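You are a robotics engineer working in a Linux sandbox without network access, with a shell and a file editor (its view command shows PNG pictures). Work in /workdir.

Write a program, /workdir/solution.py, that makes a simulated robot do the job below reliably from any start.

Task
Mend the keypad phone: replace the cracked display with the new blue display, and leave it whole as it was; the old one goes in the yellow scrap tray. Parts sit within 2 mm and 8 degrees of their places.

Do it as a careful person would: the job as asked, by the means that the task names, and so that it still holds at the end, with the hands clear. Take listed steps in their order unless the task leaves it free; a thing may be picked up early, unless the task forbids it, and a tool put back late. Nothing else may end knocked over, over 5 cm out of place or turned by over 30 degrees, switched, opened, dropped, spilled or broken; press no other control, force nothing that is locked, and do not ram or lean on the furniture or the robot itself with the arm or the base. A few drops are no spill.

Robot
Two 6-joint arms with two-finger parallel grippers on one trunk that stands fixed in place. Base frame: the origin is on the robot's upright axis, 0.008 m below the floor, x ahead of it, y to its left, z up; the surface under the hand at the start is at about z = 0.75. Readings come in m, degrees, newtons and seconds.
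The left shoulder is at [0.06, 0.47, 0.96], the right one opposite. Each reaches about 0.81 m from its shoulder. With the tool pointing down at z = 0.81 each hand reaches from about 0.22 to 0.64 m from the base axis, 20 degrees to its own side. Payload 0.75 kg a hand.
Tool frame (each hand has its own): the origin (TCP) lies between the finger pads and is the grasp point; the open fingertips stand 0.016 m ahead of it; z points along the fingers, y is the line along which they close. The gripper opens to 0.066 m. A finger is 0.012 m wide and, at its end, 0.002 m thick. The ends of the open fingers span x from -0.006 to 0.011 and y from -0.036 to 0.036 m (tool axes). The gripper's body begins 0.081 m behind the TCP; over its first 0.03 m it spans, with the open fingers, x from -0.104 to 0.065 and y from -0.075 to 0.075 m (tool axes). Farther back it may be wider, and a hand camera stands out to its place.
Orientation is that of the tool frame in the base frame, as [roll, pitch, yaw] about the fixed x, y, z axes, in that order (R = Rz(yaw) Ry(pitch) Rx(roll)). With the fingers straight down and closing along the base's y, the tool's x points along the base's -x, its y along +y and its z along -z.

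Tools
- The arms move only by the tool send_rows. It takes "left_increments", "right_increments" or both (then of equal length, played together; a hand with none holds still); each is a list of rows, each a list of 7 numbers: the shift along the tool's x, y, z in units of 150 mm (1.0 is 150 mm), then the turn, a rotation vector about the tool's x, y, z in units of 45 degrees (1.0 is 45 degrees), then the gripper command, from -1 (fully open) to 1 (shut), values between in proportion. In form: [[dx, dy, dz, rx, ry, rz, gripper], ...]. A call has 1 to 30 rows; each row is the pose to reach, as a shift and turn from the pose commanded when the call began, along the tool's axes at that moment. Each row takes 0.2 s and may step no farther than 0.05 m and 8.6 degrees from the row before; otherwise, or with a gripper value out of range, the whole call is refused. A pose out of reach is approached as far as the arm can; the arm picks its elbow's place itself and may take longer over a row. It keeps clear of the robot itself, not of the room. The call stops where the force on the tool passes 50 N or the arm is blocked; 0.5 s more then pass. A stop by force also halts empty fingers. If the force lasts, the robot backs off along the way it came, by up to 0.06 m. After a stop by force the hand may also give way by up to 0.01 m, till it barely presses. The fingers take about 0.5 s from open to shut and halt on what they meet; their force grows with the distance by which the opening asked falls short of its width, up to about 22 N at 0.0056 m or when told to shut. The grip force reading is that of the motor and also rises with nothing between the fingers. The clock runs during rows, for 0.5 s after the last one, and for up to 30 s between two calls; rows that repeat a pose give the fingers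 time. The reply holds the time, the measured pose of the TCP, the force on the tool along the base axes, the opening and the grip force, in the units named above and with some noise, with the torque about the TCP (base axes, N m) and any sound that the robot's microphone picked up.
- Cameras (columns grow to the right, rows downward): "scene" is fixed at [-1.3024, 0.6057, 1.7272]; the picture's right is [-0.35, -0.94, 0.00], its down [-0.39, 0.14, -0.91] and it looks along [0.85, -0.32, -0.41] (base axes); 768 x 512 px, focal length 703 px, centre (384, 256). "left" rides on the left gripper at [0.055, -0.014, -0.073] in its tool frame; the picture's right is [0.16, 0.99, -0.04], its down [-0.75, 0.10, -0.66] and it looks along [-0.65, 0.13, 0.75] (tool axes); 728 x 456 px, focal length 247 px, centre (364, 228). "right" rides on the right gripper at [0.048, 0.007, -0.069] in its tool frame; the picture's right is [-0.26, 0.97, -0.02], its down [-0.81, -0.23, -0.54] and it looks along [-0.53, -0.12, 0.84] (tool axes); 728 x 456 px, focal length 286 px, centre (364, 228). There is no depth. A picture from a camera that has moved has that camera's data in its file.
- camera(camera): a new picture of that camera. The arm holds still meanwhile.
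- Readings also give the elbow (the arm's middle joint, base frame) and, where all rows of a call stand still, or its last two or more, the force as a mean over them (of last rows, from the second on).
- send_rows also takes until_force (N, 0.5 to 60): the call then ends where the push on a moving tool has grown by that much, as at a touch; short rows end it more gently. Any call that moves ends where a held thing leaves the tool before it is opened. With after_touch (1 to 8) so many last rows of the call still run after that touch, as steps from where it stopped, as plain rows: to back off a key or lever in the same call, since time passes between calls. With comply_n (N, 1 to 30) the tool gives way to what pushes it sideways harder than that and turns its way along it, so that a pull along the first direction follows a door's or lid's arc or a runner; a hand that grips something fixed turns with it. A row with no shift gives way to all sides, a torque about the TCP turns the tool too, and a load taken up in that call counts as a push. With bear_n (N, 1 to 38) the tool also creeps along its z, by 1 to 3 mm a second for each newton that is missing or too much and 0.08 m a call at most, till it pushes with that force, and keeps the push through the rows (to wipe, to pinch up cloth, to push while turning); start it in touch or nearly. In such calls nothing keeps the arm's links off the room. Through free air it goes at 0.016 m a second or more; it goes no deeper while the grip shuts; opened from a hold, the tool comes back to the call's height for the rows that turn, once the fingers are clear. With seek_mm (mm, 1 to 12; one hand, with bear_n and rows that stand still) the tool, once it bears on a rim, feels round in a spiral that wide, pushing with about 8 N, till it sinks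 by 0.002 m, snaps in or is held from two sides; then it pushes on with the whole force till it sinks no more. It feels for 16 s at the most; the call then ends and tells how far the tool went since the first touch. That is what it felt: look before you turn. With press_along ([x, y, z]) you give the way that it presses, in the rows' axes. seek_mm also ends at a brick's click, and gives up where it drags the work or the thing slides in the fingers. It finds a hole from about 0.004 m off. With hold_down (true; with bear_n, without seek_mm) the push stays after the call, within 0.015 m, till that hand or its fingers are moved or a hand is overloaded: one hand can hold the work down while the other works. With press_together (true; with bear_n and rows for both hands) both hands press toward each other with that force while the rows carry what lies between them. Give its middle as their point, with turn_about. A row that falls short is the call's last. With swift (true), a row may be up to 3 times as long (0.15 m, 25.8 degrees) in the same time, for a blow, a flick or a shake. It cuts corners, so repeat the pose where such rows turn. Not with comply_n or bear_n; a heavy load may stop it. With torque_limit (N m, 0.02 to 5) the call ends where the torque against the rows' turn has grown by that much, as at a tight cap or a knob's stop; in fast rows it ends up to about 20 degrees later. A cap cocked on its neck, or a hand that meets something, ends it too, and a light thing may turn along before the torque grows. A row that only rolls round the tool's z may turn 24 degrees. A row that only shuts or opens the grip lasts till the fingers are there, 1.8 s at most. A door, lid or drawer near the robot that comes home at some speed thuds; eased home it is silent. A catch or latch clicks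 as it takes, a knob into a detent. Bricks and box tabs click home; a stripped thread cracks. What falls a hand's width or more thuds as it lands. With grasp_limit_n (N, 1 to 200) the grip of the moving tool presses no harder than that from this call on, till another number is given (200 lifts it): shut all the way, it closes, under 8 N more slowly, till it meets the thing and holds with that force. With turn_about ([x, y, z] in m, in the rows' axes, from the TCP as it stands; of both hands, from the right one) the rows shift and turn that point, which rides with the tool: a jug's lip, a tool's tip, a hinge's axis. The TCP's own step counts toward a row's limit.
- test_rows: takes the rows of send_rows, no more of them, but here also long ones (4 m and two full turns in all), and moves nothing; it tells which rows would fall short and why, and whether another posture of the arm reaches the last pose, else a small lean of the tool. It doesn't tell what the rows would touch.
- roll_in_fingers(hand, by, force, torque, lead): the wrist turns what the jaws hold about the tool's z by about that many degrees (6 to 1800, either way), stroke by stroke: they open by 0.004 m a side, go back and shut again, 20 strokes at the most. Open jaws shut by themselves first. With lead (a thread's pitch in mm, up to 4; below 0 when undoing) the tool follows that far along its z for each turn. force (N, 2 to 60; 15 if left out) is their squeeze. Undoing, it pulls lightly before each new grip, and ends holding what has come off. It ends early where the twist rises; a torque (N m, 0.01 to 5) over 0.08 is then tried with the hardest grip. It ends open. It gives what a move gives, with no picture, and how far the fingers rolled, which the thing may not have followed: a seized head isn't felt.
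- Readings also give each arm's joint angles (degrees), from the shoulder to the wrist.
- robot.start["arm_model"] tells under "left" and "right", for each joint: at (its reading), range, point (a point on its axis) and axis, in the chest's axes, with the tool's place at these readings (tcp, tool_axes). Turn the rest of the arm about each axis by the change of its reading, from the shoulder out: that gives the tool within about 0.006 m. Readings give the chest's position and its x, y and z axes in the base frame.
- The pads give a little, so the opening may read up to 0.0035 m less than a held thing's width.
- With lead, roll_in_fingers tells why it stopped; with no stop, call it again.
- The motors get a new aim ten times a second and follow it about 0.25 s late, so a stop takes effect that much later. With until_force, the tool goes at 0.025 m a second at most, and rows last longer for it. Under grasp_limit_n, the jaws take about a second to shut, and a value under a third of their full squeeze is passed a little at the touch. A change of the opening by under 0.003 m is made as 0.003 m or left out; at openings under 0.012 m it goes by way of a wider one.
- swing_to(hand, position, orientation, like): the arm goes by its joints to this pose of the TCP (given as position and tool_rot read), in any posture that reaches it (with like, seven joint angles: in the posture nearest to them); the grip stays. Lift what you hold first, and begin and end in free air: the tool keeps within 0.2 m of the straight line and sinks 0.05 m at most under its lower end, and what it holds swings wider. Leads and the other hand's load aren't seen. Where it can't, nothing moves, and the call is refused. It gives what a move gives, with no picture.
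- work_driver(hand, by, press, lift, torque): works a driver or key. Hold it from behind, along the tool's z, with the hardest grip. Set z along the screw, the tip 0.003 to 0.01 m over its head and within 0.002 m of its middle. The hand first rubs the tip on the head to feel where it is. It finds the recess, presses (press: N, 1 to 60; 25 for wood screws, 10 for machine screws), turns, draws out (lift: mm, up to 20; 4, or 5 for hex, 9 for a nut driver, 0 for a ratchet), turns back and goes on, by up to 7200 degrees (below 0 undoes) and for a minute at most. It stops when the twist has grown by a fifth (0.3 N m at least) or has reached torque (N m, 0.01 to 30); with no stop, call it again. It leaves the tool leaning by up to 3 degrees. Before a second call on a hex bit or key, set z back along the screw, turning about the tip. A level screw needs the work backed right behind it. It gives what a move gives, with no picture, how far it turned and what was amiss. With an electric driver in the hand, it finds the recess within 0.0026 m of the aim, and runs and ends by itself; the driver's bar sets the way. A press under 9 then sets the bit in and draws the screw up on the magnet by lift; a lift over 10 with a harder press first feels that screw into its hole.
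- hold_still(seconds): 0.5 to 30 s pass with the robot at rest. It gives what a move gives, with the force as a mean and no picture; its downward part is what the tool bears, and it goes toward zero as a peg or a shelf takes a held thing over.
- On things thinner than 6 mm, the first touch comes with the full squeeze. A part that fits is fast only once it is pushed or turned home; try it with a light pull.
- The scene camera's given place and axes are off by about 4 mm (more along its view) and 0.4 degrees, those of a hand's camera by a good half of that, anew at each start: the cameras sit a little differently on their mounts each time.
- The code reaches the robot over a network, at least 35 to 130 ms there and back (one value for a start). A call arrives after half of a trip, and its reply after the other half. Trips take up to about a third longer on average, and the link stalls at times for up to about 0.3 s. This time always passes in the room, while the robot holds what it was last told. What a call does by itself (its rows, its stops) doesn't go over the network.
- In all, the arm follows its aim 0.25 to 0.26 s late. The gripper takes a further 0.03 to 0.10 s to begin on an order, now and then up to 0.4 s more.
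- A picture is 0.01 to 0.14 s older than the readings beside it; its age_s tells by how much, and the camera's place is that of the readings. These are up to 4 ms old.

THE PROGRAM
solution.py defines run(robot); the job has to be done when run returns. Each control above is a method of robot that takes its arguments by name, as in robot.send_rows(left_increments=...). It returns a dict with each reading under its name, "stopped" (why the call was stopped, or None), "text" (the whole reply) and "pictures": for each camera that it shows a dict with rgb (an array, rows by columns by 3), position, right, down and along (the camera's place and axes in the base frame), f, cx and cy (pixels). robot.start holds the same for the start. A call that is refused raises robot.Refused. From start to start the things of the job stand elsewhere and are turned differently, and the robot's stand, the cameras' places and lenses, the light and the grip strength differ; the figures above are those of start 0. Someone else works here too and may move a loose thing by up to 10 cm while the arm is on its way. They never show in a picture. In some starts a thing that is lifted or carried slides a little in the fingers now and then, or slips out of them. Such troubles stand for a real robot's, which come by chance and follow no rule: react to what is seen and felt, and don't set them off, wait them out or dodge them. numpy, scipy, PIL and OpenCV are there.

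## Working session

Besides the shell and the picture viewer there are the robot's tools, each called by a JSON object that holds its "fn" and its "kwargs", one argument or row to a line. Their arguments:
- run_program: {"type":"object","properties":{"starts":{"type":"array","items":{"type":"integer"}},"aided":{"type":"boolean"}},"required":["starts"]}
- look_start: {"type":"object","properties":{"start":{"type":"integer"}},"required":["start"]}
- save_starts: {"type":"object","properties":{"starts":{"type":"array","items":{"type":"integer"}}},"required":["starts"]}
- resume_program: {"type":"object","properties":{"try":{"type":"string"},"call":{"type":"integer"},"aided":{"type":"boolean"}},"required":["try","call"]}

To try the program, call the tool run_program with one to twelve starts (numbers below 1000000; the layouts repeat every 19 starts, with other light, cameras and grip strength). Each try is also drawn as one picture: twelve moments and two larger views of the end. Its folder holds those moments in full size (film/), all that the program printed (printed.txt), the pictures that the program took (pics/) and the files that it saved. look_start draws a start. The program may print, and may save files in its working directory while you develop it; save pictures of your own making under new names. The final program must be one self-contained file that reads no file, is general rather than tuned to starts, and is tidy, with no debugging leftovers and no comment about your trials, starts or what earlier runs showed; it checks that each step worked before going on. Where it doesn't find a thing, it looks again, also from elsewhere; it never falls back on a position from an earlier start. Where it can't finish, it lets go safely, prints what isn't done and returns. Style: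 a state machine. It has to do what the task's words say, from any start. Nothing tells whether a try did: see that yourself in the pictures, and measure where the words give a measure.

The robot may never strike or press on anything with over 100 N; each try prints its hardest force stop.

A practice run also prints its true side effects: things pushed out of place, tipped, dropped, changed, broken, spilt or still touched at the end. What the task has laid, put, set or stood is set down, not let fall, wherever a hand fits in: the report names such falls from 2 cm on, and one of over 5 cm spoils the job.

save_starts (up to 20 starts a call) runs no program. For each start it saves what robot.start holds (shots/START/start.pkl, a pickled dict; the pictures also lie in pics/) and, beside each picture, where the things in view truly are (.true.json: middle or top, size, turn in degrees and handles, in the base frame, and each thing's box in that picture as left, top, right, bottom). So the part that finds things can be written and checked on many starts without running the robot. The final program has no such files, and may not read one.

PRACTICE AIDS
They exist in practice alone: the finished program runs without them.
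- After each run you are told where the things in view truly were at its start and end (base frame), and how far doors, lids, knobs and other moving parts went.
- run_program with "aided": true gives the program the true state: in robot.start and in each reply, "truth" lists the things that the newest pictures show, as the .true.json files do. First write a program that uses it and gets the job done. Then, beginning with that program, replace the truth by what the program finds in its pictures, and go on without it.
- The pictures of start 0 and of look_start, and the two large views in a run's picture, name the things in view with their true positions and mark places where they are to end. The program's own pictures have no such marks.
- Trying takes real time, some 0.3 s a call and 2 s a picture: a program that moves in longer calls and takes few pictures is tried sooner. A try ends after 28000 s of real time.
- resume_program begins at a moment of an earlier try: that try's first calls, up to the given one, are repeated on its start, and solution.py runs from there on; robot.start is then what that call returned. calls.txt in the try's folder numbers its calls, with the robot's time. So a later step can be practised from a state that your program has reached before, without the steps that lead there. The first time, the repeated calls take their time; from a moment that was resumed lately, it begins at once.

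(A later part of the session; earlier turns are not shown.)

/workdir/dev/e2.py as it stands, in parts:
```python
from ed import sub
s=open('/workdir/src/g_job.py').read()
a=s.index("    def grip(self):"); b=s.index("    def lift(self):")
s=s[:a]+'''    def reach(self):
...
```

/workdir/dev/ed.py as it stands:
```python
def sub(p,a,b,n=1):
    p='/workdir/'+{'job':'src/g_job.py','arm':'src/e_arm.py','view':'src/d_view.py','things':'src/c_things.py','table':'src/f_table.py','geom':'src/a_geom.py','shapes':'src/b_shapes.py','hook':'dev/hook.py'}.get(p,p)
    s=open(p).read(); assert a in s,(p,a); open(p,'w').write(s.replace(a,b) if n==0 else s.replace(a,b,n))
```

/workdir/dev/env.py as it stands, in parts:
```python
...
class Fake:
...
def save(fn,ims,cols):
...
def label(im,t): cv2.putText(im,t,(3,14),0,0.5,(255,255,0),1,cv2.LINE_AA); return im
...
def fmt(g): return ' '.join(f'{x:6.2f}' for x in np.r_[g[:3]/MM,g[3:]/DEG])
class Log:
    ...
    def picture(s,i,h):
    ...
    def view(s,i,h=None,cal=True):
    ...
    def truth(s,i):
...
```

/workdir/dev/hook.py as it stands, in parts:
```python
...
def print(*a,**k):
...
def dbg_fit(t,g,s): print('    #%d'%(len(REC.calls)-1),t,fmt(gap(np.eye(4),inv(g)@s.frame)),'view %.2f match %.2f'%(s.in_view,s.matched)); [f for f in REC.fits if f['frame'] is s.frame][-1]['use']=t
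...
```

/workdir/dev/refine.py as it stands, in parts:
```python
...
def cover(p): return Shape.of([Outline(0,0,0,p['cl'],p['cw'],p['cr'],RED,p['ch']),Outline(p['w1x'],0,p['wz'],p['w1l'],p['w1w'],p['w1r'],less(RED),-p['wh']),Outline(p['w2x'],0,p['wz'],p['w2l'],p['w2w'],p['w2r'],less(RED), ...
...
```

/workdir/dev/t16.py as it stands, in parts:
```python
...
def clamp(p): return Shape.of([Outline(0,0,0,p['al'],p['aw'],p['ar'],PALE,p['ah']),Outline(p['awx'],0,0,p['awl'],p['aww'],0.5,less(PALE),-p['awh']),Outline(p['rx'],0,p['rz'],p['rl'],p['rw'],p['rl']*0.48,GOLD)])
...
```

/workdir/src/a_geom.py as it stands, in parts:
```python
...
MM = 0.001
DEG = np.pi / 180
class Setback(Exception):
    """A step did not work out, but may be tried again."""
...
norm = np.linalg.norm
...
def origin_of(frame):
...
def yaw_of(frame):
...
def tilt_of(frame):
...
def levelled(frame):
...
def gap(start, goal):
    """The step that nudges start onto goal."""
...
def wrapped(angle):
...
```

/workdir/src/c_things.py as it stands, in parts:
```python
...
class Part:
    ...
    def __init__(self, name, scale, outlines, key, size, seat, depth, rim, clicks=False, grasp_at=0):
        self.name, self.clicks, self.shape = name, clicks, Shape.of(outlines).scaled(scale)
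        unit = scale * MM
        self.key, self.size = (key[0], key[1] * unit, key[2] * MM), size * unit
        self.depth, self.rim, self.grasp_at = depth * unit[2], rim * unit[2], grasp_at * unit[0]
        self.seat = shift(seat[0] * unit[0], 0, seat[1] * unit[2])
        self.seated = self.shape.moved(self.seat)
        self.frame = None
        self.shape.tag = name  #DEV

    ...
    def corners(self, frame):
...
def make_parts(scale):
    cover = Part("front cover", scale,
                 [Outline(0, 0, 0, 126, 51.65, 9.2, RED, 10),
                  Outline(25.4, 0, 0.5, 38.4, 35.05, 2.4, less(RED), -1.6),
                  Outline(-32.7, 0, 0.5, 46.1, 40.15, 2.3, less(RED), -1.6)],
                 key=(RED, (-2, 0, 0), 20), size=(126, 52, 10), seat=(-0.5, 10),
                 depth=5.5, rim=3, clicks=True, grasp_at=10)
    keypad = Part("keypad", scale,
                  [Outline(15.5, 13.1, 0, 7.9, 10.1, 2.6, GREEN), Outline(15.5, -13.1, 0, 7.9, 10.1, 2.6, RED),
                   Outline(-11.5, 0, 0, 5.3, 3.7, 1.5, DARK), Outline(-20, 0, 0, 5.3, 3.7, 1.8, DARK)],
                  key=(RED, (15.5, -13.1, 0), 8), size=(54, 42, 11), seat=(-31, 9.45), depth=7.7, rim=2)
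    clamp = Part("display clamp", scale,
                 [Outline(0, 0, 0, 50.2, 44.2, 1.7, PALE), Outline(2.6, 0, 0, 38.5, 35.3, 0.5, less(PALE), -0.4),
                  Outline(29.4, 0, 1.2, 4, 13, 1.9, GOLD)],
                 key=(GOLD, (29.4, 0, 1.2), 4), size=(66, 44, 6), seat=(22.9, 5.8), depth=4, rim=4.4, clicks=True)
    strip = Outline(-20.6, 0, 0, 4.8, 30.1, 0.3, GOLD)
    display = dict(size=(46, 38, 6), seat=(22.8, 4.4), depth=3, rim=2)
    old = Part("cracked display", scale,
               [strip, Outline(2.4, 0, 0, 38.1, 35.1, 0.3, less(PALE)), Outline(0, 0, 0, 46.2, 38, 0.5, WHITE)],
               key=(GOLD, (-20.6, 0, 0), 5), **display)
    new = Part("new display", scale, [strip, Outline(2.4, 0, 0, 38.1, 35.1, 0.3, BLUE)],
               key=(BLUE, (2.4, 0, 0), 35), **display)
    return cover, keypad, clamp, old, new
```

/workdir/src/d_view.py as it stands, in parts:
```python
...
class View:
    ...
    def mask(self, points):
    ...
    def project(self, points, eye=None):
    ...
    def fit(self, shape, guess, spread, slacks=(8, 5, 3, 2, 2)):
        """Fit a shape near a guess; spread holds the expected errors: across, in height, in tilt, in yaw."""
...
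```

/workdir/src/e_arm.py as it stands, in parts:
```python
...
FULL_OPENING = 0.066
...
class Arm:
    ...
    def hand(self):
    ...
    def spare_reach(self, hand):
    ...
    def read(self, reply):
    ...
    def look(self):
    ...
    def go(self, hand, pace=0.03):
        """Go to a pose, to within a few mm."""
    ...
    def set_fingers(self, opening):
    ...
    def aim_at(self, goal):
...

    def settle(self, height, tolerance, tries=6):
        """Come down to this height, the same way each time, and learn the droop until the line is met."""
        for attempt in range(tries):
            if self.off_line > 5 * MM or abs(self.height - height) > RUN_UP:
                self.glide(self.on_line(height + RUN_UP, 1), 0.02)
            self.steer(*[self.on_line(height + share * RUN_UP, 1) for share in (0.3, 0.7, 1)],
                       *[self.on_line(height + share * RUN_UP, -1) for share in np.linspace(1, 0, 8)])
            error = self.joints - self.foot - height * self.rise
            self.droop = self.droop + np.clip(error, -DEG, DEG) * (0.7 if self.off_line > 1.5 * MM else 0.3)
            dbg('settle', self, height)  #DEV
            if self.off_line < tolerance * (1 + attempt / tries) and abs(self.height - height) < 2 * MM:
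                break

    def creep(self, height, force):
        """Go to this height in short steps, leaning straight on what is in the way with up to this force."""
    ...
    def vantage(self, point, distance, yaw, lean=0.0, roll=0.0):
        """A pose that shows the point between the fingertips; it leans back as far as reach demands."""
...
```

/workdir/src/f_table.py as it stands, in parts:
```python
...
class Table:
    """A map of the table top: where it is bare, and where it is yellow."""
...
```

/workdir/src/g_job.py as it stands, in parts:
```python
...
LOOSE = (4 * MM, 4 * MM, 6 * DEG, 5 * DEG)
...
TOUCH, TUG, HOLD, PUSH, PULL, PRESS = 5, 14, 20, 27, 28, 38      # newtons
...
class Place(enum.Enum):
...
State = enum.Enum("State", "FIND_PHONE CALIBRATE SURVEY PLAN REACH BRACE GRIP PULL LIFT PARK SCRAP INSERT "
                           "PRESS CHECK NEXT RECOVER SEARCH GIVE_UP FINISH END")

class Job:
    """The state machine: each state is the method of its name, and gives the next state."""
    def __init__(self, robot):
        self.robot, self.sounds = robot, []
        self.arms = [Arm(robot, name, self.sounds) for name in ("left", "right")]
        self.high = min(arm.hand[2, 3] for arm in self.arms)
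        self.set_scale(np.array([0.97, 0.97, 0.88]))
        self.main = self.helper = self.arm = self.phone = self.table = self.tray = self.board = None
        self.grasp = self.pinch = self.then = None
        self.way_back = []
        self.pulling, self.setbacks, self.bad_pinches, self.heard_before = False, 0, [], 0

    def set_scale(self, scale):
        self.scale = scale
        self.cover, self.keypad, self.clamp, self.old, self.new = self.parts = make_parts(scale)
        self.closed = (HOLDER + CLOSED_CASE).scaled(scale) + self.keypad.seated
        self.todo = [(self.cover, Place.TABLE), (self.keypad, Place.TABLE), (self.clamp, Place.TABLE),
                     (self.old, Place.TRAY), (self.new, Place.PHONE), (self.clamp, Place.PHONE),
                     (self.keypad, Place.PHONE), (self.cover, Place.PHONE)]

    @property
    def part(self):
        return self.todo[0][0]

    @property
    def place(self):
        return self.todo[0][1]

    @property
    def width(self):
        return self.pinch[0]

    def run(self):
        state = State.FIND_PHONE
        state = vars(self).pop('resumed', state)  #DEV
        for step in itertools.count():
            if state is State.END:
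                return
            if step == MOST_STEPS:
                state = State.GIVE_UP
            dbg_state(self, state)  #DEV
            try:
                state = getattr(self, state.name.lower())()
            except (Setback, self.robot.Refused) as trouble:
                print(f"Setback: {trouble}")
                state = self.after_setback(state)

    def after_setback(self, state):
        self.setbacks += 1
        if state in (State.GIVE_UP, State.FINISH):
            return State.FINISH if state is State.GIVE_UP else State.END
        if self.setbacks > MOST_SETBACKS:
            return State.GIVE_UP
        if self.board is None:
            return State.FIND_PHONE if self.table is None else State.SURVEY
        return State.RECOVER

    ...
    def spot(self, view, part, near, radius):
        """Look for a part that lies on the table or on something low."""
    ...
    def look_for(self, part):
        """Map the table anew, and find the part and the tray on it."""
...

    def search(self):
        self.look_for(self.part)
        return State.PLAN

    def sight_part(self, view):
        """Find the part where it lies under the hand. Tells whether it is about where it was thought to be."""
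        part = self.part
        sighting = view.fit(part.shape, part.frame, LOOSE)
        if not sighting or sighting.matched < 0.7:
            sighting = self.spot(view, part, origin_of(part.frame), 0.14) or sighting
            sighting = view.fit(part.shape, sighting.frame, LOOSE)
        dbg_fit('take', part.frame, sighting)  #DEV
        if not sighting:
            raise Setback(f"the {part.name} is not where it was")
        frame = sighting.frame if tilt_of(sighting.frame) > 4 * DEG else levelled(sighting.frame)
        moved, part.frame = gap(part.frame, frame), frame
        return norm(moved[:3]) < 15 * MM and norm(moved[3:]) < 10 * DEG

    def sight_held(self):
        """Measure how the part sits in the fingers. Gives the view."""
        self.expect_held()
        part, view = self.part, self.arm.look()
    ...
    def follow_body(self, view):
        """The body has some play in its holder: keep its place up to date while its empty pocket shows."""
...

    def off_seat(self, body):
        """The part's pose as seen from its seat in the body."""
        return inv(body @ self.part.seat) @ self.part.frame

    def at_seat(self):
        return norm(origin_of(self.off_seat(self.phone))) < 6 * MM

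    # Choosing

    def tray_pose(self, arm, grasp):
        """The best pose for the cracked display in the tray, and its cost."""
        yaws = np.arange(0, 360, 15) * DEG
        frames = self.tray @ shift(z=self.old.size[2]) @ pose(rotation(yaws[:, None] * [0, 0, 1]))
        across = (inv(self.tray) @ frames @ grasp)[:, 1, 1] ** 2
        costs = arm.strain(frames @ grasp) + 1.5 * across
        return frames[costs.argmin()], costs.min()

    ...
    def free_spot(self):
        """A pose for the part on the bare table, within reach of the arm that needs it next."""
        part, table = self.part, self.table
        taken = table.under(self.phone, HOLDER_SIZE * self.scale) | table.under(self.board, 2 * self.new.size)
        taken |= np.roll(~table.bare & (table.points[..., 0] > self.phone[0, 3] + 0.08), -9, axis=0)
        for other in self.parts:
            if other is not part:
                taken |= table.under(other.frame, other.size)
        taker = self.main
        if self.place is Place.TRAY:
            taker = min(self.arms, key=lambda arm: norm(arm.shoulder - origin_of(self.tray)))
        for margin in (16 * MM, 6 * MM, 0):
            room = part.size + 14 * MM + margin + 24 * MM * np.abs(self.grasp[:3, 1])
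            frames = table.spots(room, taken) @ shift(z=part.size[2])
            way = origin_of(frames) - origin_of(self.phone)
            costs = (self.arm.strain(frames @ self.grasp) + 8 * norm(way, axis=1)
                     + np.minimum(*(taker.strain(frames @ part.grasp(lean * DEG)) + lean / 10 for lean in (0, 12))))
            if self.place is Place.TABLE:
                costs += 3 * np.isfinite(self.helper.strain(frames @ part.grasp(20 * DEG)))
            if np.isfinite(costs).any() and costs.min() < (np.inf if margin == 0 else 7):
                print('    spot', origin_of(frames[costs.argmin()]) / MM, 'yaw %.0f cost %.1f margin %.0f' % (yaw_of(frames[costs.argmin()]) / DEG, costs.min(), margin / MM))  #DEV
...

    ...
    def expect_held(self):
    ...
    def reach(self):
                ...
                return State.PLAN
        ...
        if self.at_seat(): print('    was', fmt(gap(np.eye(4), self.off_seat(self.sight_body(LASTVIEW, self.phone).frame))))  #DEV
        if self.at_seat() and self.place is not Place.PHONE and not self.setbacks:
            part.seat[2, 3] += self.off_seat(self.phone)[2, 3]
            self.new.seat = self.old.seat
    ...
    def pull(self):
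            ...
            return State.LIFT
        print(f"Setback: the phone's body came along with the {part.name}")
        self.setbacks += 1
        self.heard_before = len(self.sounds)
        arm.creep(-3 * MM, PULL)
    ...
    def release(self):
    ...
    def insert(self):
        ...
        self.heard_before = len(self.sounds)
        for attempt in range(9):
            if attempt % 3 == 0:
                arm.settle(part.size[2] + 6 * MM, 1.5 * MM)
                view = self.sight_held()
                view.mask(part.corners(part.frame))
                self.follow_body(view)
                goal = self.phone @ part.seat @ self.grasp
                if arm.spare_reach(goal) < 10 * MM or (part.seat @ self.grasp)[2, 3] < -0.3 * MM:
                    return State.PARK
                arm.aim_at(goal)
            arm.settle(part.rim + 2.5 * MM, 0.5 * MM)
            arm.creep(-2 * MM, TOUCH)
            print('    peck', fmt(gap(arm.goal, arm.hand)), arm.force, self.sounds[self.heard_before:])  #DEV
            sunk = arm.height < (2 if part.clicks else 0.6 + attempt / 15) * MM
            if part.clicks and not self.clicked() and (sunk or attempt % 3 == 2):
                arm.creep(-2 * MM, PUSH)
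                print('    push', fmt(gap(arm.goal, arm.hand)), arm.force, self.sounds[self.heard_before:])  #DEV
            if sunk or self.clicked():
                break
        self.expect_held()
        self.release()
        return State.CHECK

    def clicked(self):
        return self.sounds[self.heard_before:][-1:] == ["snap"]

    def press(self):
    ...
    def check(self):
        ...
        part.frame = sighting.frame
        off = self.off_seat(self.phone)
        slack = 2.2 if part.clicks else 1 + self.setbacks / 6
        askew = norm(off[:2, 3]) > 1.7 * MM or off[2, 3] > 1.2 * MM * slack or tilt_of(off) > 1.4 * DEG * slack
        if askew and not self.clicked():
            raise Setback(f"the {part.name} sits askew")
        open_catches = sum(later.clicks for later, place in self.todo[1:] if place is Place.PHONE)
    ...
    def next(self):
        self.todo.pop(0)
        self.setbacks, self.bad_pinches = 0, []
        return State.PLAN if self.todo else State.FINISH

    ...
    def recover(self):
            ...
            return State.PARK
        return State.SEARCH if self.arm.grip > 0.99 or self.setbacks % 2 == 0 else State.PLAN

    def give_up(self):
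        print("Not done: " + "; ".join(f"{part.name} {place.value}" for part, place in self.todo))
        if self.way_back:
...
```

```bash
cd /workdir && grep -v '^        \.\|NEXT\|glass\|PLAN\|room' runs/039_start116/dev.txt | cut -c1-130 | awk '/#1038 check/{p=1} /REACH keypad/{if(p)exit} p' | head -90; python - <<'E'
exec(open('dev/env.py').read())
L=Log('039_start116'); last=None
for i in L.cams:
    t=L.truth(i).get('new blue display')
    if t and t['centre']!=last: last=t['centre']; print(i,t['centre'],t['yaw'],t['tilt'])
L=Log('039_start121')
for f in L.fits:
    if 955<f['call']<990: print(f['call'],f['arm'],origin_of(f['frame'])/MM,'%.0f %.2f %.2f'%(yaw_of(f['frame'])/DEG,f['in_view'],f['matched']))
E
```

```text
    #1038 check [-0.0 0.4 0.1 | 0.3 -0.0 -0.0] view 1.00 match 1.00
      truth new blue display [0.407, -0.03, 0.695] -97.0 0 [0.692, 0.697]
      truth keypad phone body [0.385, -0.028, 0.689] -97.0 0 [0.685, 0.693]
    right cost 1.1 yaw 0 lean 4 State.INSERT
#1038 REACH display clamp
    #1045 take [0.9 1.0 -0.4 | 0.0 -0.4 0.2] view 1.00 match 0.81
    #1052 take [0.6 -0.3 0.0 | 0.1 -0.4 0.0] view 1.00 match 0.79
#1078 GRIP display clamp
    width 39.3 for 39.7 [-0.1 -1.1 -0.9 | -0.1 -0.2 0.2]
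#1080 LIFT display clamp
#1084 INSERT display clamp
    #1093 held [-0.0 -1.2 0.1 | 0.2 -0.7 0.0] view 0.90 match 0.97
    #1093 body [0.0 -0.4 0.9 | 0.3 -0.3 -0.0] view 0.75 match 0.98
    peck [1.6 1.4 5.1 | 0.2 -0.2 -0.0] [2.2 3.3 7. ] []
    peck [-0.1 -0.1 5.1 | -0.2 0.0 0.1] [-2.2 -2.9  9.5] []
    peck [0.1 0.7 5.0 | -0.1 -0.2 -0.1] [-2.  -3.9  5.4] []
    push [1.1 1.3 4.5 | 0.3 -0.2 0.4] [ 3.1  4.5 29.9] []
    #1160 held [-0.0 0.0 0.3 | -0.9 -0.6 -0.0] view 0.88 match 0.94
    #1160 body [-0.3 0.3 0.6 | 0.5 -0.1 -0.0] view 0.74 match 0.99
    peck [1.3 1.3 4.9 | 0.4 -0.4 0.2] [1.5 2.8 8.8] []
    peck [0.8 1.4 4.9 | 0.4 -0.1 -0.2] [0.  1.1 5.3] []
    peck [0.7 1.5 5.2 | 0.3 -0.1 0.0] [0.8 1.6 8.1] []
    push [0.6 0.5 5.0 | 0.3 -0.0 0.1] [ 0.9  1.9 34.6] []
    #1237 held [-0.1 0.0 0.2 | -0.1 -0.2 0.1] view 0.86 match 0.98
    #1237 body [0.2 -0.1 0.5 | 0.2 -0.2 -0.0] view 0.76 match 0.99
    peck [0.5 0.1 5.1 | -0.0 -0.2 -0.1] [-1.2 -2.6  6. ] []
    peck [1.8 1.3 5.2 | 0.1 -0.2 -0.1] [1.5 1.5 7.6] []
    peck [-0.2 -0.0 4.9 | -0.3 -0.1 0.1] [-2.4 -3.1  5.7] []
    push [1.3 0.8 5.3 | 0.2 -0.1 0.0] [-0.3  0.  27.7] []
#1305 CHECK display clamp
    #1308 body [-0.0 0.1 0.3 | 0.2 0.0 0.0] view 0.80 match 0.97
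    #1308 check [1.0 0.2 3.7 | -7.2 3.9 0.7] view 1.00 match 0.96
      truth keypad phone body [0.385, -0.028, 0.689] -97.0 0 [0.685, 0.693]
      truth steel display clamp [0.409, -0.031, 0.7] -96.0 9 [0.693, 0.707]
Setback: the display clamp sits askew
#1308 RECOVER display clamp
    right cost 4.0 yaw 0 lean 12 State.INSERT
#1310 REACH display clamp
    #1315 take [-0.4 0.0 0.1 | 0.0 -0.1 0.1] view 1.00 match 0.96
    #1324 take [0.2 0.2 0.1 | -0.1 0.0 -0.0] view 1.00 match 0.97
    #1324 body [-0.2 0.2 0.3 | -0.1 0.2 0.0] view 0.72 match 0.97
    was [0.9 0.2 3.7 | -7.1 3.7 0.7]
#1340 BRACE display clamp
      test left hand would fall short: row 4, 5, 6 (row 4: the arm would meet the other arm; short by 0.006 m and 0.0 degrees; no 
#1343 GRIP display clamp
    width 39.3 for 39.7 [-0.8 -1.6 -2.2 | -0.3 0.2 -0.1]
#1345 PULL display clamp
    #1366 held [-0.5 -1.4 0.3 | 0.1 0.5 0.2] view 0.83 match 0.96
    #1366 body [-0.1 0.2 0.2 | -0.1 0.0 0.1] view 0.68 match 0.99
    #1366 body [-0.3 -1.6 2.0 | 0.1 0.1 -2.1] view 0.74 match 0.11
    apart [2.3 0.2 10.6 | -7.1 3.9 0.6] height 6.3
      truth keypad phone body [0.385, -0.028, 0.689] -97.0 0 [0.685, 0.693]
#1366 LIFT display clamp
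#1366 INSERT display clamp
    #1375 held [0.5 0.0 -0.5 | -0.3 -0.6 -0.2] view 0.83 match 0.96
    #1375 body [-0.1 -0.1 0.3 | 0.2 0.3 -0.1] view 0.75 match 0.98
    peck [1.5 1.7 5.4 | 0.3 -0.3 -0.2] [0.3 0.8 6.7] []
    peck [0.4 1.6 5.7 | 0.2 -0.3 -0.2] [ 0.  -0.2  8.4] []
    peck [1.2 1.7 5.5 | 0.3 -0.3 0.2] [-0.2  2.9  8.2] []
    push [1.4 1.2 5.6 | 0.3 -0.2 0.5] [ 2.6  3.3 27.4] []
    #1460 held [-0.0 -0.0 0.0 | -0.0 0.1 0.0] view 0.83 match 0.97
    #1460 body [0.2 0.0 0.4 | 0.1 -0.0 0.1] view 0.73 match 0.96
    peck [1.1 2.3 5.2 | 0.2 -0.5 0.2] [1.4 2.5 9.3] []
    peck [1.1 1.7 5.3 | 0.1 -0.4 0.1] [-2.1 -1.6 11.2] []
    peck [0.6 0.2 0.3 | 0.2 -0.2 0.2] [-1.3  0.2  8.9] []
      #1518 heard snap stopped None [[-1.2, -1.3, 8.5]]
      #1520 heard pop stopped None [[-0.9, 1.2, 12.1]]
      #1524 heard snap stopped None [[-0.3, 1.0, 14.8]]
    push [0.6 -0.3 0.7 | 0.3 -0.3 0.5] [-0.2  0.6 27.7] ['snap', 'pop', 'snap']
      #1536 heard pop stopped None [[-0.2, 0.6, 27.7]]
#1540 CHECK display clamp
    #1543 body [-0.1 0.1 0.1 | 0.2 0.2 -0.0] view 0.72 match 0.98
    #1543 check [-0.1 0.2 0.7 | 0.3 -0.5 0.6] view 1.00 match 0.94
      truth keypad phone body [0.385, -0.028, 0.689] -97.0 0 [0.685, 0.693]
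      truth steel display clamp [0.409, -0.031, 0.697] -96.0 0 [0.695, 0.7]
#1543 PRESS display clamp
      #1561 heard snap stopped None [[-1.7, -1.2, 6.8]]
    press [0.4 -0.6 0.3 | 0.5 -0.2 0.2] [ 0.4  0.6 38.3] 0.033 ['snap', 'pop', 'snap', 'pop', 'snap']
    right cost 0.6 yaw 0 lean 0 State.INSERT
1 [0.382, -0.184, 0.69] 92.0 0
925 [0.388, -0.144, 0.684] 46.0 14
1013 [0.406, -0.028, 0.706] -97.0 0
1038 [0.407, -0.03, 0.695] -97.0 0
1160 [0.405, -0.035, 0.695] -97.0 3
1237 [0.402, -0.038, 0.696] -97.0 0
1308 [0.403, -0.042, 0.696] -97.0 0
1366 [0.403, -0.043, 0.696] -97.0 0
1460 [0.401, -0.053, 0.696] -95.0 0
1543 [0.393, -0.128, 0.678] -93.0 0
962 right [ 329.545 -153.859  718.895] -117 1.00 0.45
962 right [ 326.726 -147.547  730.597] -116 1.00 0.42
962 right [ 324.144 -142.03   741.29 ] -115 1.00 0.37
965 right [ 334.44  -156.834  733.623] -81 1.00 0.50
965 right [ 335.079 -156.698  731.434] -82 1.00 0.48
965 right [ 336.849 -156.373  725.784] -82 1.00 0.48
968 right [ 302.415 -180.521  725.153] 164 1.00 0.47
968 right [ 378.899 -148.679  738.007] -75 0.63 0.53
968 right [ 306.054 -175.438  709.16 ] 174 1.00 0.43
977 left [ 335.623 -142.845  732.916] -82 1.00 0.45
977 left [ 338.585 -148.27   722.559] -82 1.00 0.43
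977 left [ 337.032 -145.439  727.903] -82 1.00 0.42
980 left [ 304.073 -137.871  727.937] 164 0.50 0.73
980 left [ 291.924 -121.051  717.415] 87 1.00 0.48
980 left [ 302.402 -126.936  738.323] 164 0.50 0.70
983 left [509.277 470.735 708.389] -90 1.00 0.18
983 left [431.124 270.303 717.182] 117 1.00 0.13
983 left [328.471 579.25  739.475] -178 1.00 0.23
```

```bash
cd /workdir && awk '/^#1084 INSERT/,/#1160 held/' runs/039_start116/dev.txt | cut -c1-110; python dev/fv.py 039_start116 500 3 1093 1160 1308
```

```text
#1084 INSERT display clamp
        . 1090 settle 11.1 [0.2 -2.0 6.9 | -1.6 -0.0 -0.2] [-2.  -1.6  1.1]
        . 1092 settle 11.1 [1.0 1.2 11.9 | -0.3 -0.2 -0.5] [1.1 1.4 1.2]
    #1093 held [-0.0 -1.2 0.1 | 0.2 -0.7 0.0] view 0.90 match 0.97
    #1093 body [0.0 -0.4 0.9 | 0.3 -0.3 -0.0] view 0.75 match 0.98
        . 1095 settle 6.2 [-1.0 -2.1 4.1 | -0.7 0.2 -0.2] [-3.3 -2.9  3.9]
        . 1097 settle 6.2 [0.5 2.2 7.6 | -0.2 -0.3 0.2] [1.1 1.4 1.2]
        . 1099 settle 6.2 [-0.1 -0.4 2.9 | -0.2 -0.2 -0.1] [0.4 0.6 0.9]
        . 1101 settle 6.2 [-1.0 -0.9 5.2 | -0.8 0.2 0.3] [0.1 1.1 1.3]
        . 1103 settle 6.2 [0.1 0.4 7.0 | -0.2 0.1 -0.3] [0.2 0.9 0.4]
        . 1105 creep 0.0 5.0 [0.2 0.2 6.1 | -0.2 0.1 -0.3] [0.7 0.1 1.3]
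        . 1107 creep 0.0 4.1 [1.5 1.4 5.1 | 0.2 -0.2 -0.1] [2.2 4.1 7.1]
        . 1109 creep 0.0 3.1 [1.6 1.4 5.1 | 0.2 -0.2 -0.0] [2.2 3.3 7. ]
    peck [1.6 1.4 5.1 | 0.2 -0.2 -0.0] [2.2 3.3 7. ] []
        . 1111 settle 6.2 [0.6 0.5 7.3 | -0.2 0.0 -0.2] [0.6 0.9 1.2]
        . 1113 settle 6.2 [-0.4 -0.8 4.9 | -0.6 -0.0 -0.1] [-0.8 -0.6  3.3]
        . 1115 settle 6.2 [-0.7 -0.0 6.2 | -0.3 -0.2 0.0] [ 1.1  2.4 -0.3]
        . 1117 settle 6.2 [-0.1 0.0 5.3 | -0.2 -0.2 -0.1] [ 0.1 -1.4  0.4]
        . 1119 creep 0.0 3.3 [-0.1 -0.1 5.1 | -0.2 0.0 0.1] [-2.2 -2.9  9.5]
    peck [-0.1 -0.1 5.1 | -0.2 0.0 0.1] [-2.2 -2.9  9.5] []
        . 1121 settle 6.2 [-1.2 -1.0 6.1 | -0.8 0.4 -0.1] [-1.5 -1.3  1.4]
        . 1123 settle 6.2 [0.2 0.5 6.3 | -0.2 -0.2 -0.1] [-0.4 -0.7  1.1]
        . 1125 creep 0.0 4.3 [-0.1 0.4 5.1 | -0.2 -0.2 -0.1] [-0.8 -2.4  4.9]
        . 1127 creep 0.0 3.1 [0.1 0.7 5.0 | -0.1 -0.2 -0.1] [-2.  -3.9  5.4]
    peck [0.1 0.7 5.0 | -0.1 -0.2 -0.1] [-2.  -3.9  5.4] []
        . 1129 creep 0.0 3.0 [0.1 0.7 5.0 | -0.1 -0.2 -0.1] [-3.2 -3.3  6. ]
        . 1131 creep 0.6 3.0 [0.7 1.4 5.2 | 0.1 -0.3 -0.1] [-1.3 -0.9  6.2]
        . 1133 creep 1.5 3.2 [1.0 1.9 5.2 | 0.3 -0.4 -0.1] [1.7 1.6 8.9]
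        . 1135 creep 2.9 3.2 [1.2 2.1 5.0 | 0.3 -0.3 -0.0] [ 1.6  3.5 11. ]
        . 1137 creep 2.3 3.0 [1.4 2.1 5.0 | 0.4 -0.3 -0.0] [ 1.7  3.8 10.2]
        . 1139 creep 4.0 3.0 [1.2 2.1 5.0 | 0.3 -0.3 0.1] [ 0.1 -0.2 12.8]
        . 1141 creep 6.6 3.0 [1.3 1.8 4.9 | 0.4 -0.5 0.2] [ 0.8  3.8 14.7]
        . 1143 creep 9.7 2.9 [1.2 1.7 5.0 | 0.2 -0.3 0.4] [-2.3 -2.2 15.8]
        . 1145 creep 12.8 3.0 [1.1 1.7 4.8 | 0.2 -0.3 0.5] [ 1.2  3.8 17.3]
        . 1147 creep 15.9 2.8 [1.1 1.8 4.8 | 0.3 -0.3 0.4] [ 1.4  3.4 21.1]
        . 1149 creep 19.0 2.8 [1.2 1.8 4.5 | 0.4 -0.3 0.4] [ 3.1  4.2 24. ]
        . 1151 creep 15.2 2.5 [1.0 1.5 4.5 | 0.2 -0.2 0.4] [ 1.5  1.3 20.8]
        . 1153 creep 18.3 2.5 [1.0 1.5 4.6 | 0.2 -0.2 0.4] [ 1.3  1.2 22.1]
        . 1155 creep 21.4 2.6 [1.1 1.4 4.6 | 0.2 -0.2 0.4] [ 2.   3.6 26.6]
        . 1157 creep 24.5 2.6 [1.1 1.3 4.5 | 0.3 -0.2 0.4] [ 3.1  4.5 29.9]
    push [1.1 1.3 4.5 | 0.3 -0.2 0.4] [ 3.1  4.5 29.9] []
        . 1159 settle 11.1 [-0.7 -0.7 10.5 | -0.9 0.0 0.1] [-1.9 -1.1  1.5]
    #1160 held [-0.0 0.0 0.3 | -0.9 -0.6 -0.0] view 0.88 match 0.94
```

View /workdir/tmp/m0.png

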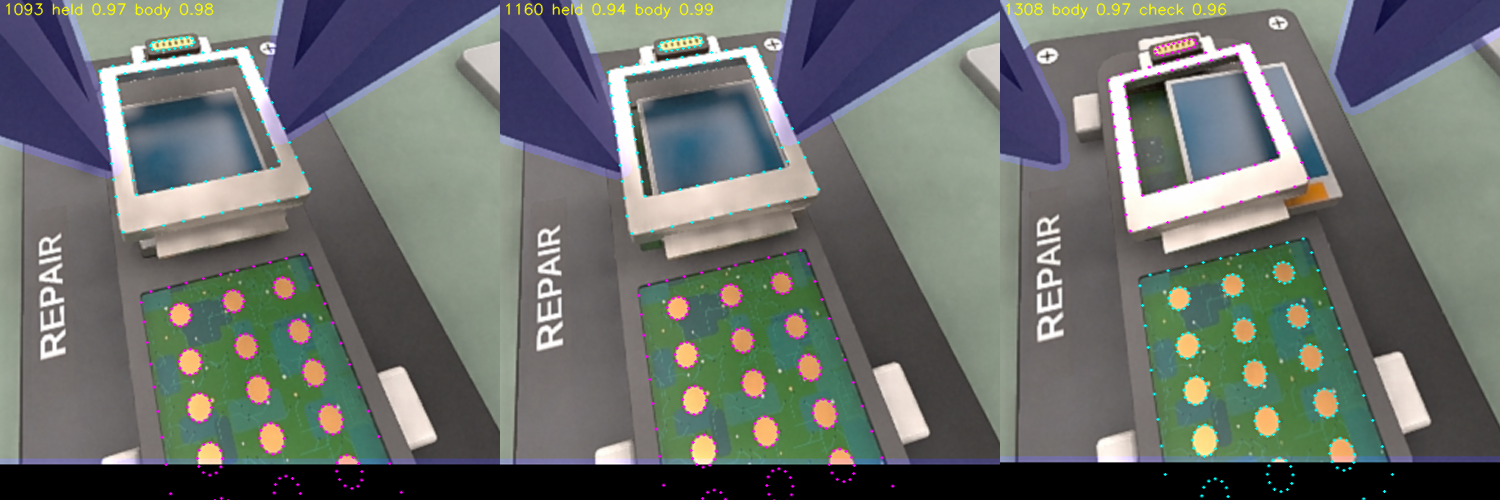

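```bash
cd /workdir
python - <<'E'
import re,glob,collections
H=collections.defaultdict(list)
for f in sorted(glob.glob('runs/039_*/dev.txt')):
    for l in open(f):
        m=re.match(r'#\d+ ([A-Z_]+) (.*)',l)
        if m:
            part=m[2].strip()
            if m[1]=='INSERT': H[part].append('|')
            if m[1]=='PRESS': H[part].append('PRESS')
        m=re.match(r'\s+(peck|push) \[(\S+) (\S+) (\S+) ',l)
        if m: H[part].append(('P' if m[1]=='push' else '')+m[4]+('*' if l.strip().endswith("'snap']") else ''))
for k,v in H.items(): print(k,' '.join(v))
E
cat > dev/t46.py <<'E'
# search bench: every overview round in the logs, every part that lies loose
exec(open('/workdir/dev/env.py').read())
import builtins,multiprocessing as mp,collections
cv2.setNumThreads(1)
print=lambda *a,**k:None
NAMES=['red front cover','white keypad','steel display clamp','cracked display','new blue display']
def one(run):
    L=Log(run); S=L.d['snaps']; cs=sorted(S); out=[]
    for c,c2 in zip(cs,cs[1:]):
        if S[c]['state']!='SEARCH': continue
        cams=[i for i in L.cams if c<i<=c2]
        if len(cams)<6: continue
        T=L.truth(c2); J=Job(Fake(L.start)); j=S[c]['job']; J.set_scale(j['scale']); J.phone=j['phone']; J.table=Table(j['table'][1]); J.board=j['board']; J.tray=j['tray']
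        sig=str([T[n]['centre'] for n in NAMES if n in T])
        if out and out[-1][-1]==sig: continue
        n=len(j['todo'])
        for k,(p,name) in enumerate(zip(J.parts,NAMES)):
            if name not in T or not [1,2<=n<=7,3<=n<=6,n<=5,n>=4][k]: continue
            for q,d in zip(J.parts,S[c]['parts']): q.frame=d['frame']
            t0=time.time(); s=J.find_in([L.view(i) for i in cams],p); t=T[name]
            res='none'
            if s:
                d=norm(origin_of(s.frame)[:2]-t['centre'][:2]); dy=wrapped(yaw_of(s.frame)-(t['yaw']+90)*DEG)/DEG
                res='ok' if d<0.025 and abs(dy)<20 else 'near' if d<0.04 else 'WRONG'
            out.append((res,name,run,c,t['tilt'],s and round(s.matched,2),s and round(s.in_view,2),round(time.time()-t0,1),sig))
    return out
if __name__=='__main__':
    runs=[r.split('/')[-2] for a in sys.argv[1:] for r in glob.glob(f'/workdir/runs/{a}*/log.pkl')]
    R=sum(mp.Pool(8).map(one,runs,1),[])
    builtins.print(sorted(collections.Counter((r[1],r[0]) for r in R).items()),'time',np.mean([r[7] for r in R]))
    for r in R:
        if r[0]!='ok': builtins.print(*r[:-2])
    for n in NAMES: builtins.print(n,np.sort([r[5] for r in R if r[1]==n and r[0]=='ok'])[:8])
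E
cd dev && python - <<'E'
from ed import sub
sub('job','''        found = list(filter(None, (self.spot(view, part, origin_of(view.hand), 0.32) for view in views)))
        if not found:
            raise Setback(f"the {part.name} is not to be seen")
        part.frame = levelled(max(found, key=lambda sighting: sighting.matched * sighting.in_view).frame)
''','''        sighting = self.find_in(views, part)
        if not sighting:
            raise Setback(f"the {part.name} is not to be seen")
        part.frame = levelled(sighting.frame)

    def find_in(self, views, part):
        found = filter(None, (self.spot(view, part, origin_of(view.hand), 0.32) for view in views))
        return max(found, key=lambda sighting: sighting.matched * sighting.in_view, default=None)
''')
E
cd ..; nproc; time OMP_NUM_THREADS=1 python dev/t46.py 037 038_start11 038_start122 039
```

```text
new display | | 0.2 | | 0.3 | 0.3 | 2.1 0.9 0.6 | -0.1 | 0.6 -0.2 | -0.2 | -0.5
display clamp | 1.6 P0.3* | 5.1 5.1 5.0 P4.5 4.9 4.9 5.2 P5.0 5.1 5.2 4.9 P5.3 | 5.4 5.7 5.5 P5.6 5.2 5.3 0.3 P0.7* PRESS | 3.8 4.1 3.7 P-1.4* | 1.0 P-0.5* | 3.3 -0.1 P-1.5 PRESS | -0.5* PRESS | -0.5* | 1.3 P-1.3 PRESS | 0.9 P-1.4*
keypad | | 0.7 0.5 | 2.0 2.2 0.8 0.2 | 0.3 | | 0.2 | | 0.4 | | | -0.0 | 0.6 0.4
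front cover | | 0.9 P-1.0* | 0.9 P-0.3* | 1.0 P-2.6* | 1.2 P-0.3* | | 0.6 P-1.5 PRESS | | -0.4* | | 0.1*
2
[(('cracked display', 'WRONG'), 7), (('cracked display', 'near'), 1), (('cracked display', 'none'), 1), (('cracked display', 'ok'), 17), (('new blue display', 'ok'), 29), (('red front cover', 'ok'), 40), (('steel display clamp', 'ok'), 16), (('white keypad', 'WRONG'), 1), (('white keypad', 'ok'), 24)] time 24.98014705882353
WRONG cracked display 037_start112 606 0 0.57 1.0
none cracked display 037_start113 669 0 None None
WRONG cracked display 038_start119 1161 0 0.58 1.0
WRONG cracked display 038_start119 1512 0 0.61 1.0
WRONG cracked display 038_start119 2270 0 0.6 1.0
WRONG cracked display 039_start113 1078 0 0.64 1.0
WRONG cracked display 039_start113 1262 0 0.65 0.62
WRONG white keypad 039_start121 957 2 0.73 0.5
near cracked display 039_start123 1237 0 0.66 1.0
WRONG cracked display 039_start119 1023 0 0.6 1.0
red front cover [0.65 0.75 0.75 0.82 0.9  0.96 0.96 0.98]
white keypad [0.77 0.77 0.8  0.85 0.87 0.88 0.9  0.92]
steel display clamp [0.77 0.86 0.87 0.89 0.89 0.9  0.9  0.9 ]
cracked display [0.61 0.7  0.76 0.78 0.79 0.8  0.8  0.8 ]
new blue display [0.79 0.8  0.82 0.85 0.85 0.85 0.87 0.87]
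real	8m27.099s
user	14m50.541s
sys	1m11.759s
```

```bash
cd /workdir && python - <<'E'
exec(open('dev/env.py').read())
import collections
for r in sorted(glob.glob('runs/03[5-9]_*/log.pkl')):
    r=r.split('/')[1]; L=Log(r); S=L.d.get('snaps',{}); last={}
    for i in [0]+L.cams:
        for t in L.calls[i][2].get('truth') or []:
            if 'centre' not in t or not any(k in t['name'] for k in('leaflet','tray','spare','new blue')) or abs(t['centre'][1])>0.45: continue
            c=np.array(t['centre']); n=t['name']
            st=S[max(k for k in S if k<=i)] if S and i>=min(S) else None
            if n=='new blue display' and st and len(st['job']['todo'])<=4 and st['state'] not in('REACH',): last.pop(n,None); continue
            if n in last and norm(c-last[n][1])>0.003: print(r,n,last[n][0],i,(c-last[n][1])/MM,st['state'],len(st['job']['todo']))
            last[n]=(i,c)
E
```

```text
039_start120 leaflet 571 576 [11.  6.  0.] LIFT 6
```

```bash
cd /workdir && awk '/^#571 /,/^#6[0-9][0-9] /' runs/039_start120/dev.txt | cut -c1-120 | head -12; grep -h -B3 'REACH display clamp' runs/039_start120/dev.txt | head -4; python - <<'E'
exec(open('dev/env.py').read())
L=Log('039_start120'); print([ (t['centre'],t['size'],t['foot_top_z']) for t in L.calls[571][2]['truth'] if t['name']=='leaflet'])
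save('tmp/m0.png',[L.picture(i,'left')['rgb'][::-1,::-1] for i in (571,576)],2)
for i in range(571,577): print(i,L.calls[i][0],L.calls[i][2].get('left_position'),L.calls[i][2].get('left_tool_rot'))
E
```

```text
#571 LIFT display clamp
#571 PARK display clamp
    spot [472.   204.   663.16] yaw 0 cost 1.5 margin 16
    #576 held [-0.0 -0.1 -0.2 | 0.2 0.2 0.1] view 0.89 match 0.74
        . 580 settle 8.0 [-2.4 -1.0 6.5 | 0.6 0.7 -0.2] [-1.8  1.3  1.7]
        . 582 settle 8.0 [1.8 -1.2 9.5 | 0.2 0.1 -0.2] [ 0.2 -0.6  0.5]
        . 584 creep 0.0 7.5 [1.0 -0.7 7.6 | 0.1 -0.1 -0.2] [ 1.1 -1.4  1.2]
        . 586 creep 0.0 5.6 [0.8 -0.3 6.8 | 0.1 -0.1 -0.2] [ 1.  -0.4  0.7]
        . 588 creep 0.0 4.8 [0.9 -0.5 6.3 | 0.1 -0.1 -0.2] [ 0.9 -0.5  2. ]
        . 590 creep 0.0 4.3 [0.7 -0.3 5.5 | 0.1 -0.1 -0.2] [ 0.8 -0.4  0.5]
        . 592 creep 0.0 3.5 [0.7 -0.3 4.8 | 0.1 -0.1 -0.0] [1.  0.1 1.2]
        . 594 creep 0.0 2.8 [0.7 -0.3 4.8 | 0.1 -0.1 -0.0] [ 0.7 -0.3  1.7]
#443 NEXT keypad
#443 PLAN display clamp
    left cost 12.2 yaw 0 lean 0 State.PARK
#443 REACH display clamp
[([0.544, -0.026, 0.786], [0.37, 0.18, 0.251], [0.661, 0.912])]
571 camera None None
572 test_rows None None
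573 send_rows [0.3849, 0.0989, 0.7173] [178.2, -0.1, 179.9]
574 test_rows None None
575 send_rows [0.4682, 0.2093, 0.7217] [179.1, -0.8, 178.0]
576 camera None None
```

View /workdir/tmp/m0.png

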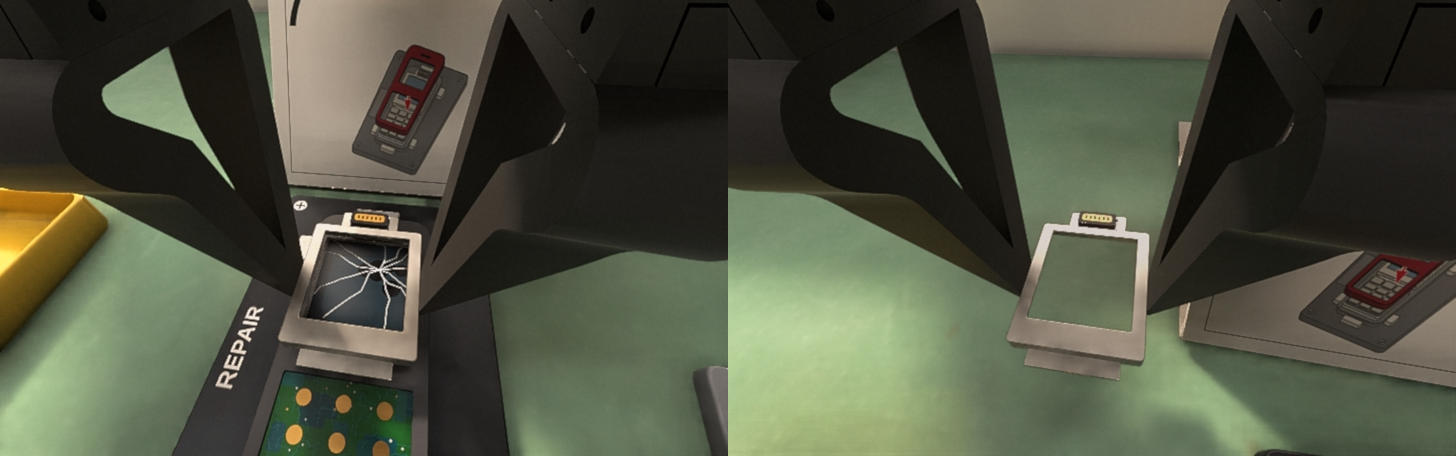

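```bash
cd /workdir/dev && python - <<'E'
from ed import sub
sub('job','''        for other in self.parts:
            if other is not part:
                taken''','''        taken |= table.points[..., 0] > self.phone[0, 3] + 0.115
        for other in self.parts:
            if other is not part:
                taken''')
sub('arm','''    def settle(self, height, tolerance, tries=6):
        """Come down to this height, the same way each time, and learn the droop until the line is met."""
''','''    def settle(self, height, tolerance, engaged=-np.inf, tries=6):
        """Come down to this height, the same way each time, and learn the droop until the line is met.

        A hand that has got below the height engaged stays there.
        """
''')
sub('arm','''            if self.off_line < tolerance * (1 + attempt / tries) and abs(self.height - height) < 2 * MM:
                break
''','''            met = self.off_line < tolerance * (1 + attempt / tries) and abs(self.height - height) < 2 * MM
            if met or self.height < engaged:
                break
''')
s=open('/workdir/src/g_job.py').read()
a=s.index("        for attempt in range(9):"); b=s.index("    def clicked(self)")
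s=s[:a]+'''        for attempt in range(9):
            if attempt % 3 == 0:
                arm.settle(part.size[2] + 6 * MM, 1.5 * MM)
                view = self.sight_held()
                view.mask(part.corners(part.frame))
                self.follow_body(view)
                goal = self.phone @ part.seat @ self.grasp
                if arm.spare_reach(goal) < 10 * MM or (part.seat @ self.grasp)[2, 3] < -0.3 * MM:
                    return State.PARK
                arm.aim_at(goal)
            arm.settle(part.rim + 2.5 * MM, 0.5 * MM, engaged=part.rim - 0.3 * MM)
            arm.creep(-2 * MM, TUG if part.clicks and attempt % 3 == 2 else TOUCH)
            print('    peck', fmt(gap(arm.goal, arm.hand)), arm.force, self.sounds[self.heard_before:])  #DEV
            if self.clicked() or arm.height < ((2 if part.clicks else 0.6) + attempt / 12) * MM:
                break
            if part.rests_on and attempt == 5:
                self.todo[:0] = [(part, Place.TABLE), (part.rests_on, Place.PHONE)]
                raise Setback(f"the {part.name} doesn't go down over the {part.rests_on.name}")
        if part.clicks and not self.clicked():
            arm.creep(-2 * MM, PUSH)
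            print('    push', fmt(gap(arm.goal, arm.hand)), arm.force, self.sounds[self.heard_before:])  #DEV
        self.expect_held()
        self.release()
        return State.CHECK

'''+s[b:]
open('/workdir/src/g_job.py','w').write(s)
sub('things',"        self.frame = None\n","        self.frame = self.rests_on = None\n")
sub('things',"    return cover, keypad, clamp, old, new","    cover.rests_on, clamp.rests_on = keypad, new\n    return cover, keypad, clamp, old, new")
sub('job','''        off = self.off_seat(self.phone)
        slack = 2.2 if part.clicks else 1 + self.setbacks / 6
        askew = norm(off[:2, 3]) > 1.7 * MM or off[2, 3] > 1.2 * MM * slack or tilt_of(off) > 1.4 * DEG * slack
        if askew and not self.clicked():
''','''        if not (self.seated() or self.clicked()):
''')
sub('job','''    # Choosing
''','''    def seated(self):
        off, slack = self.off_seat(self.phone), 2.2 if self.part.clicks else 1 + self.setbacks / 6
        return norm(off[:2, 3]) < 1.7 * MM and off[2, 3] < 1.2 * MM * slack and tilt_of(off) < 1.4 * DEG * slack

    # Choosing
''')
sub('job','''        if self.at_seat() and self.place is not Place.PHONE and not self.setbacks:
''','''        if self.place is Place.PHONE and self.seated() and not part.clicks:
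            return State.NEXT
        if self.at_seat() and self.place is not Place.PHONE and not self.setbacks:
''')
# setbacks per step
sub('job','''        self.way_back = []
        self.pulling, self.setbacks, self.bad_pinches, self.heard_before = False, 0, [], 0
''','''        self.way_back, self.bad_pinches, self.failed_steps = [], [], []
        self.pulling, self.heard_before = False, 0
''')
sub('job','''    def run(self):
''','''    @property
    def setbacks(self):
        return self.failed_steps.count(self.steps_left()[:1])

    def steps_left(self):
        return [f"{part.name} {place.value}" for part, place in self.todo]

    def note_setback(self, trouble):
        print(f"Setback: {trouble}")
        self.failed_steps.append(self.steps_left()[:1])

    def run(self):
''')
sub('job','''                print(f"Setback: {trouble}")
                state = self.after''','''                self.note_setback(trouble)
                state = self.after''')
sub('job','''        self.setbacks += 1
        if state in''','''        if state in''')
sub('job','''        print(f"Setback: the phone's body came along with the {part.name}")
        self.setbacks += 1
''','''        self.note_setback(f"the phone's body came along with the {part.name}")
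''')
sub('job',"        self.setbacks, self.bad_pinches = 0, []\n","        self.bad_pinches = []\n")
sub('job','''"; ".join(f"{part.name} {place.value}" for part, place in self.todo))''','''"; ".join(self.steps_left()))''')
# close search
sub('job','''    def search(self):
        self.look_for(self.part)
        return State.PLAN
''','''    def search(self):
        self.look_for(self.part)
        return State.PLAN

    def look_down(self):
        """Look round the place where the part has left the fingers."""
        arm, part = self.arm, self.part
        point = np.append(arm.hand[:2, 3], self.table.height + 20 * MM)
        arm.go(arm.vantage(point, 0.08, 0))
        arm.set_fingers(FULL_OPENING)
        for yaw in (0, 40, -40):
            arm.go(arm.vantage(point, 0.08, yaw * DEG))
            view = arm.look()
            sighting = self.spot(view, part, point, 0.09)
            sighting = sighting and view.fit(part.shape, sighting.frame, LOOSE)
            if sighting: dbg_fit('down', part.frame, sighting)  #DEV
            if sighting and sighting.matched > 0.75 and sighting.in_view > 0.6:
                part.frame = sighting.frame
                return State.PLAN
        return State.SEARCH
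''')
sub('job','''        return State.SEARCH if self.arm.grip > 0.99 or self.setbacks % 2 == 0 else State.PLAN
''','''        if self.arm.grip > 0.99:
            return State.LOOK_DOWN
        return State.PLAN if self.setbacks % 2 else State.SEARCH
''')
sub('job','RECOVER SEARCH','RECOVER LOOK_DOWN SEARCH')
E
cd ..; python - <<'E'
exec(open('dev/env.py').read())
ims=[]
for r,c in (('039_start119',1023),('039_start113',1078),('037_start112',606)):
    L=Log(r); cams=[i for i in L.cams if i>c][:6]; t=L.truth(cams[-1])['cracked display']
    for i in cams:
        v=L.view(i); p=v.project(np.array([t['centre']]))[0]
        if 20<p[0]<708 and 20<p[1]<436:
            ims.append(label(cv2.resize(cv2.getRectSubPix(np.uint8(v.rgb),(150,150),tuple(map(float,p)))[::-1,::-1],(300,300),interpolation=cv2.INTER_CUBIC),f'{r[4:]} {i}'))
save('tmp/m0.png',ims,5)
E
```

```text
(no output)
```

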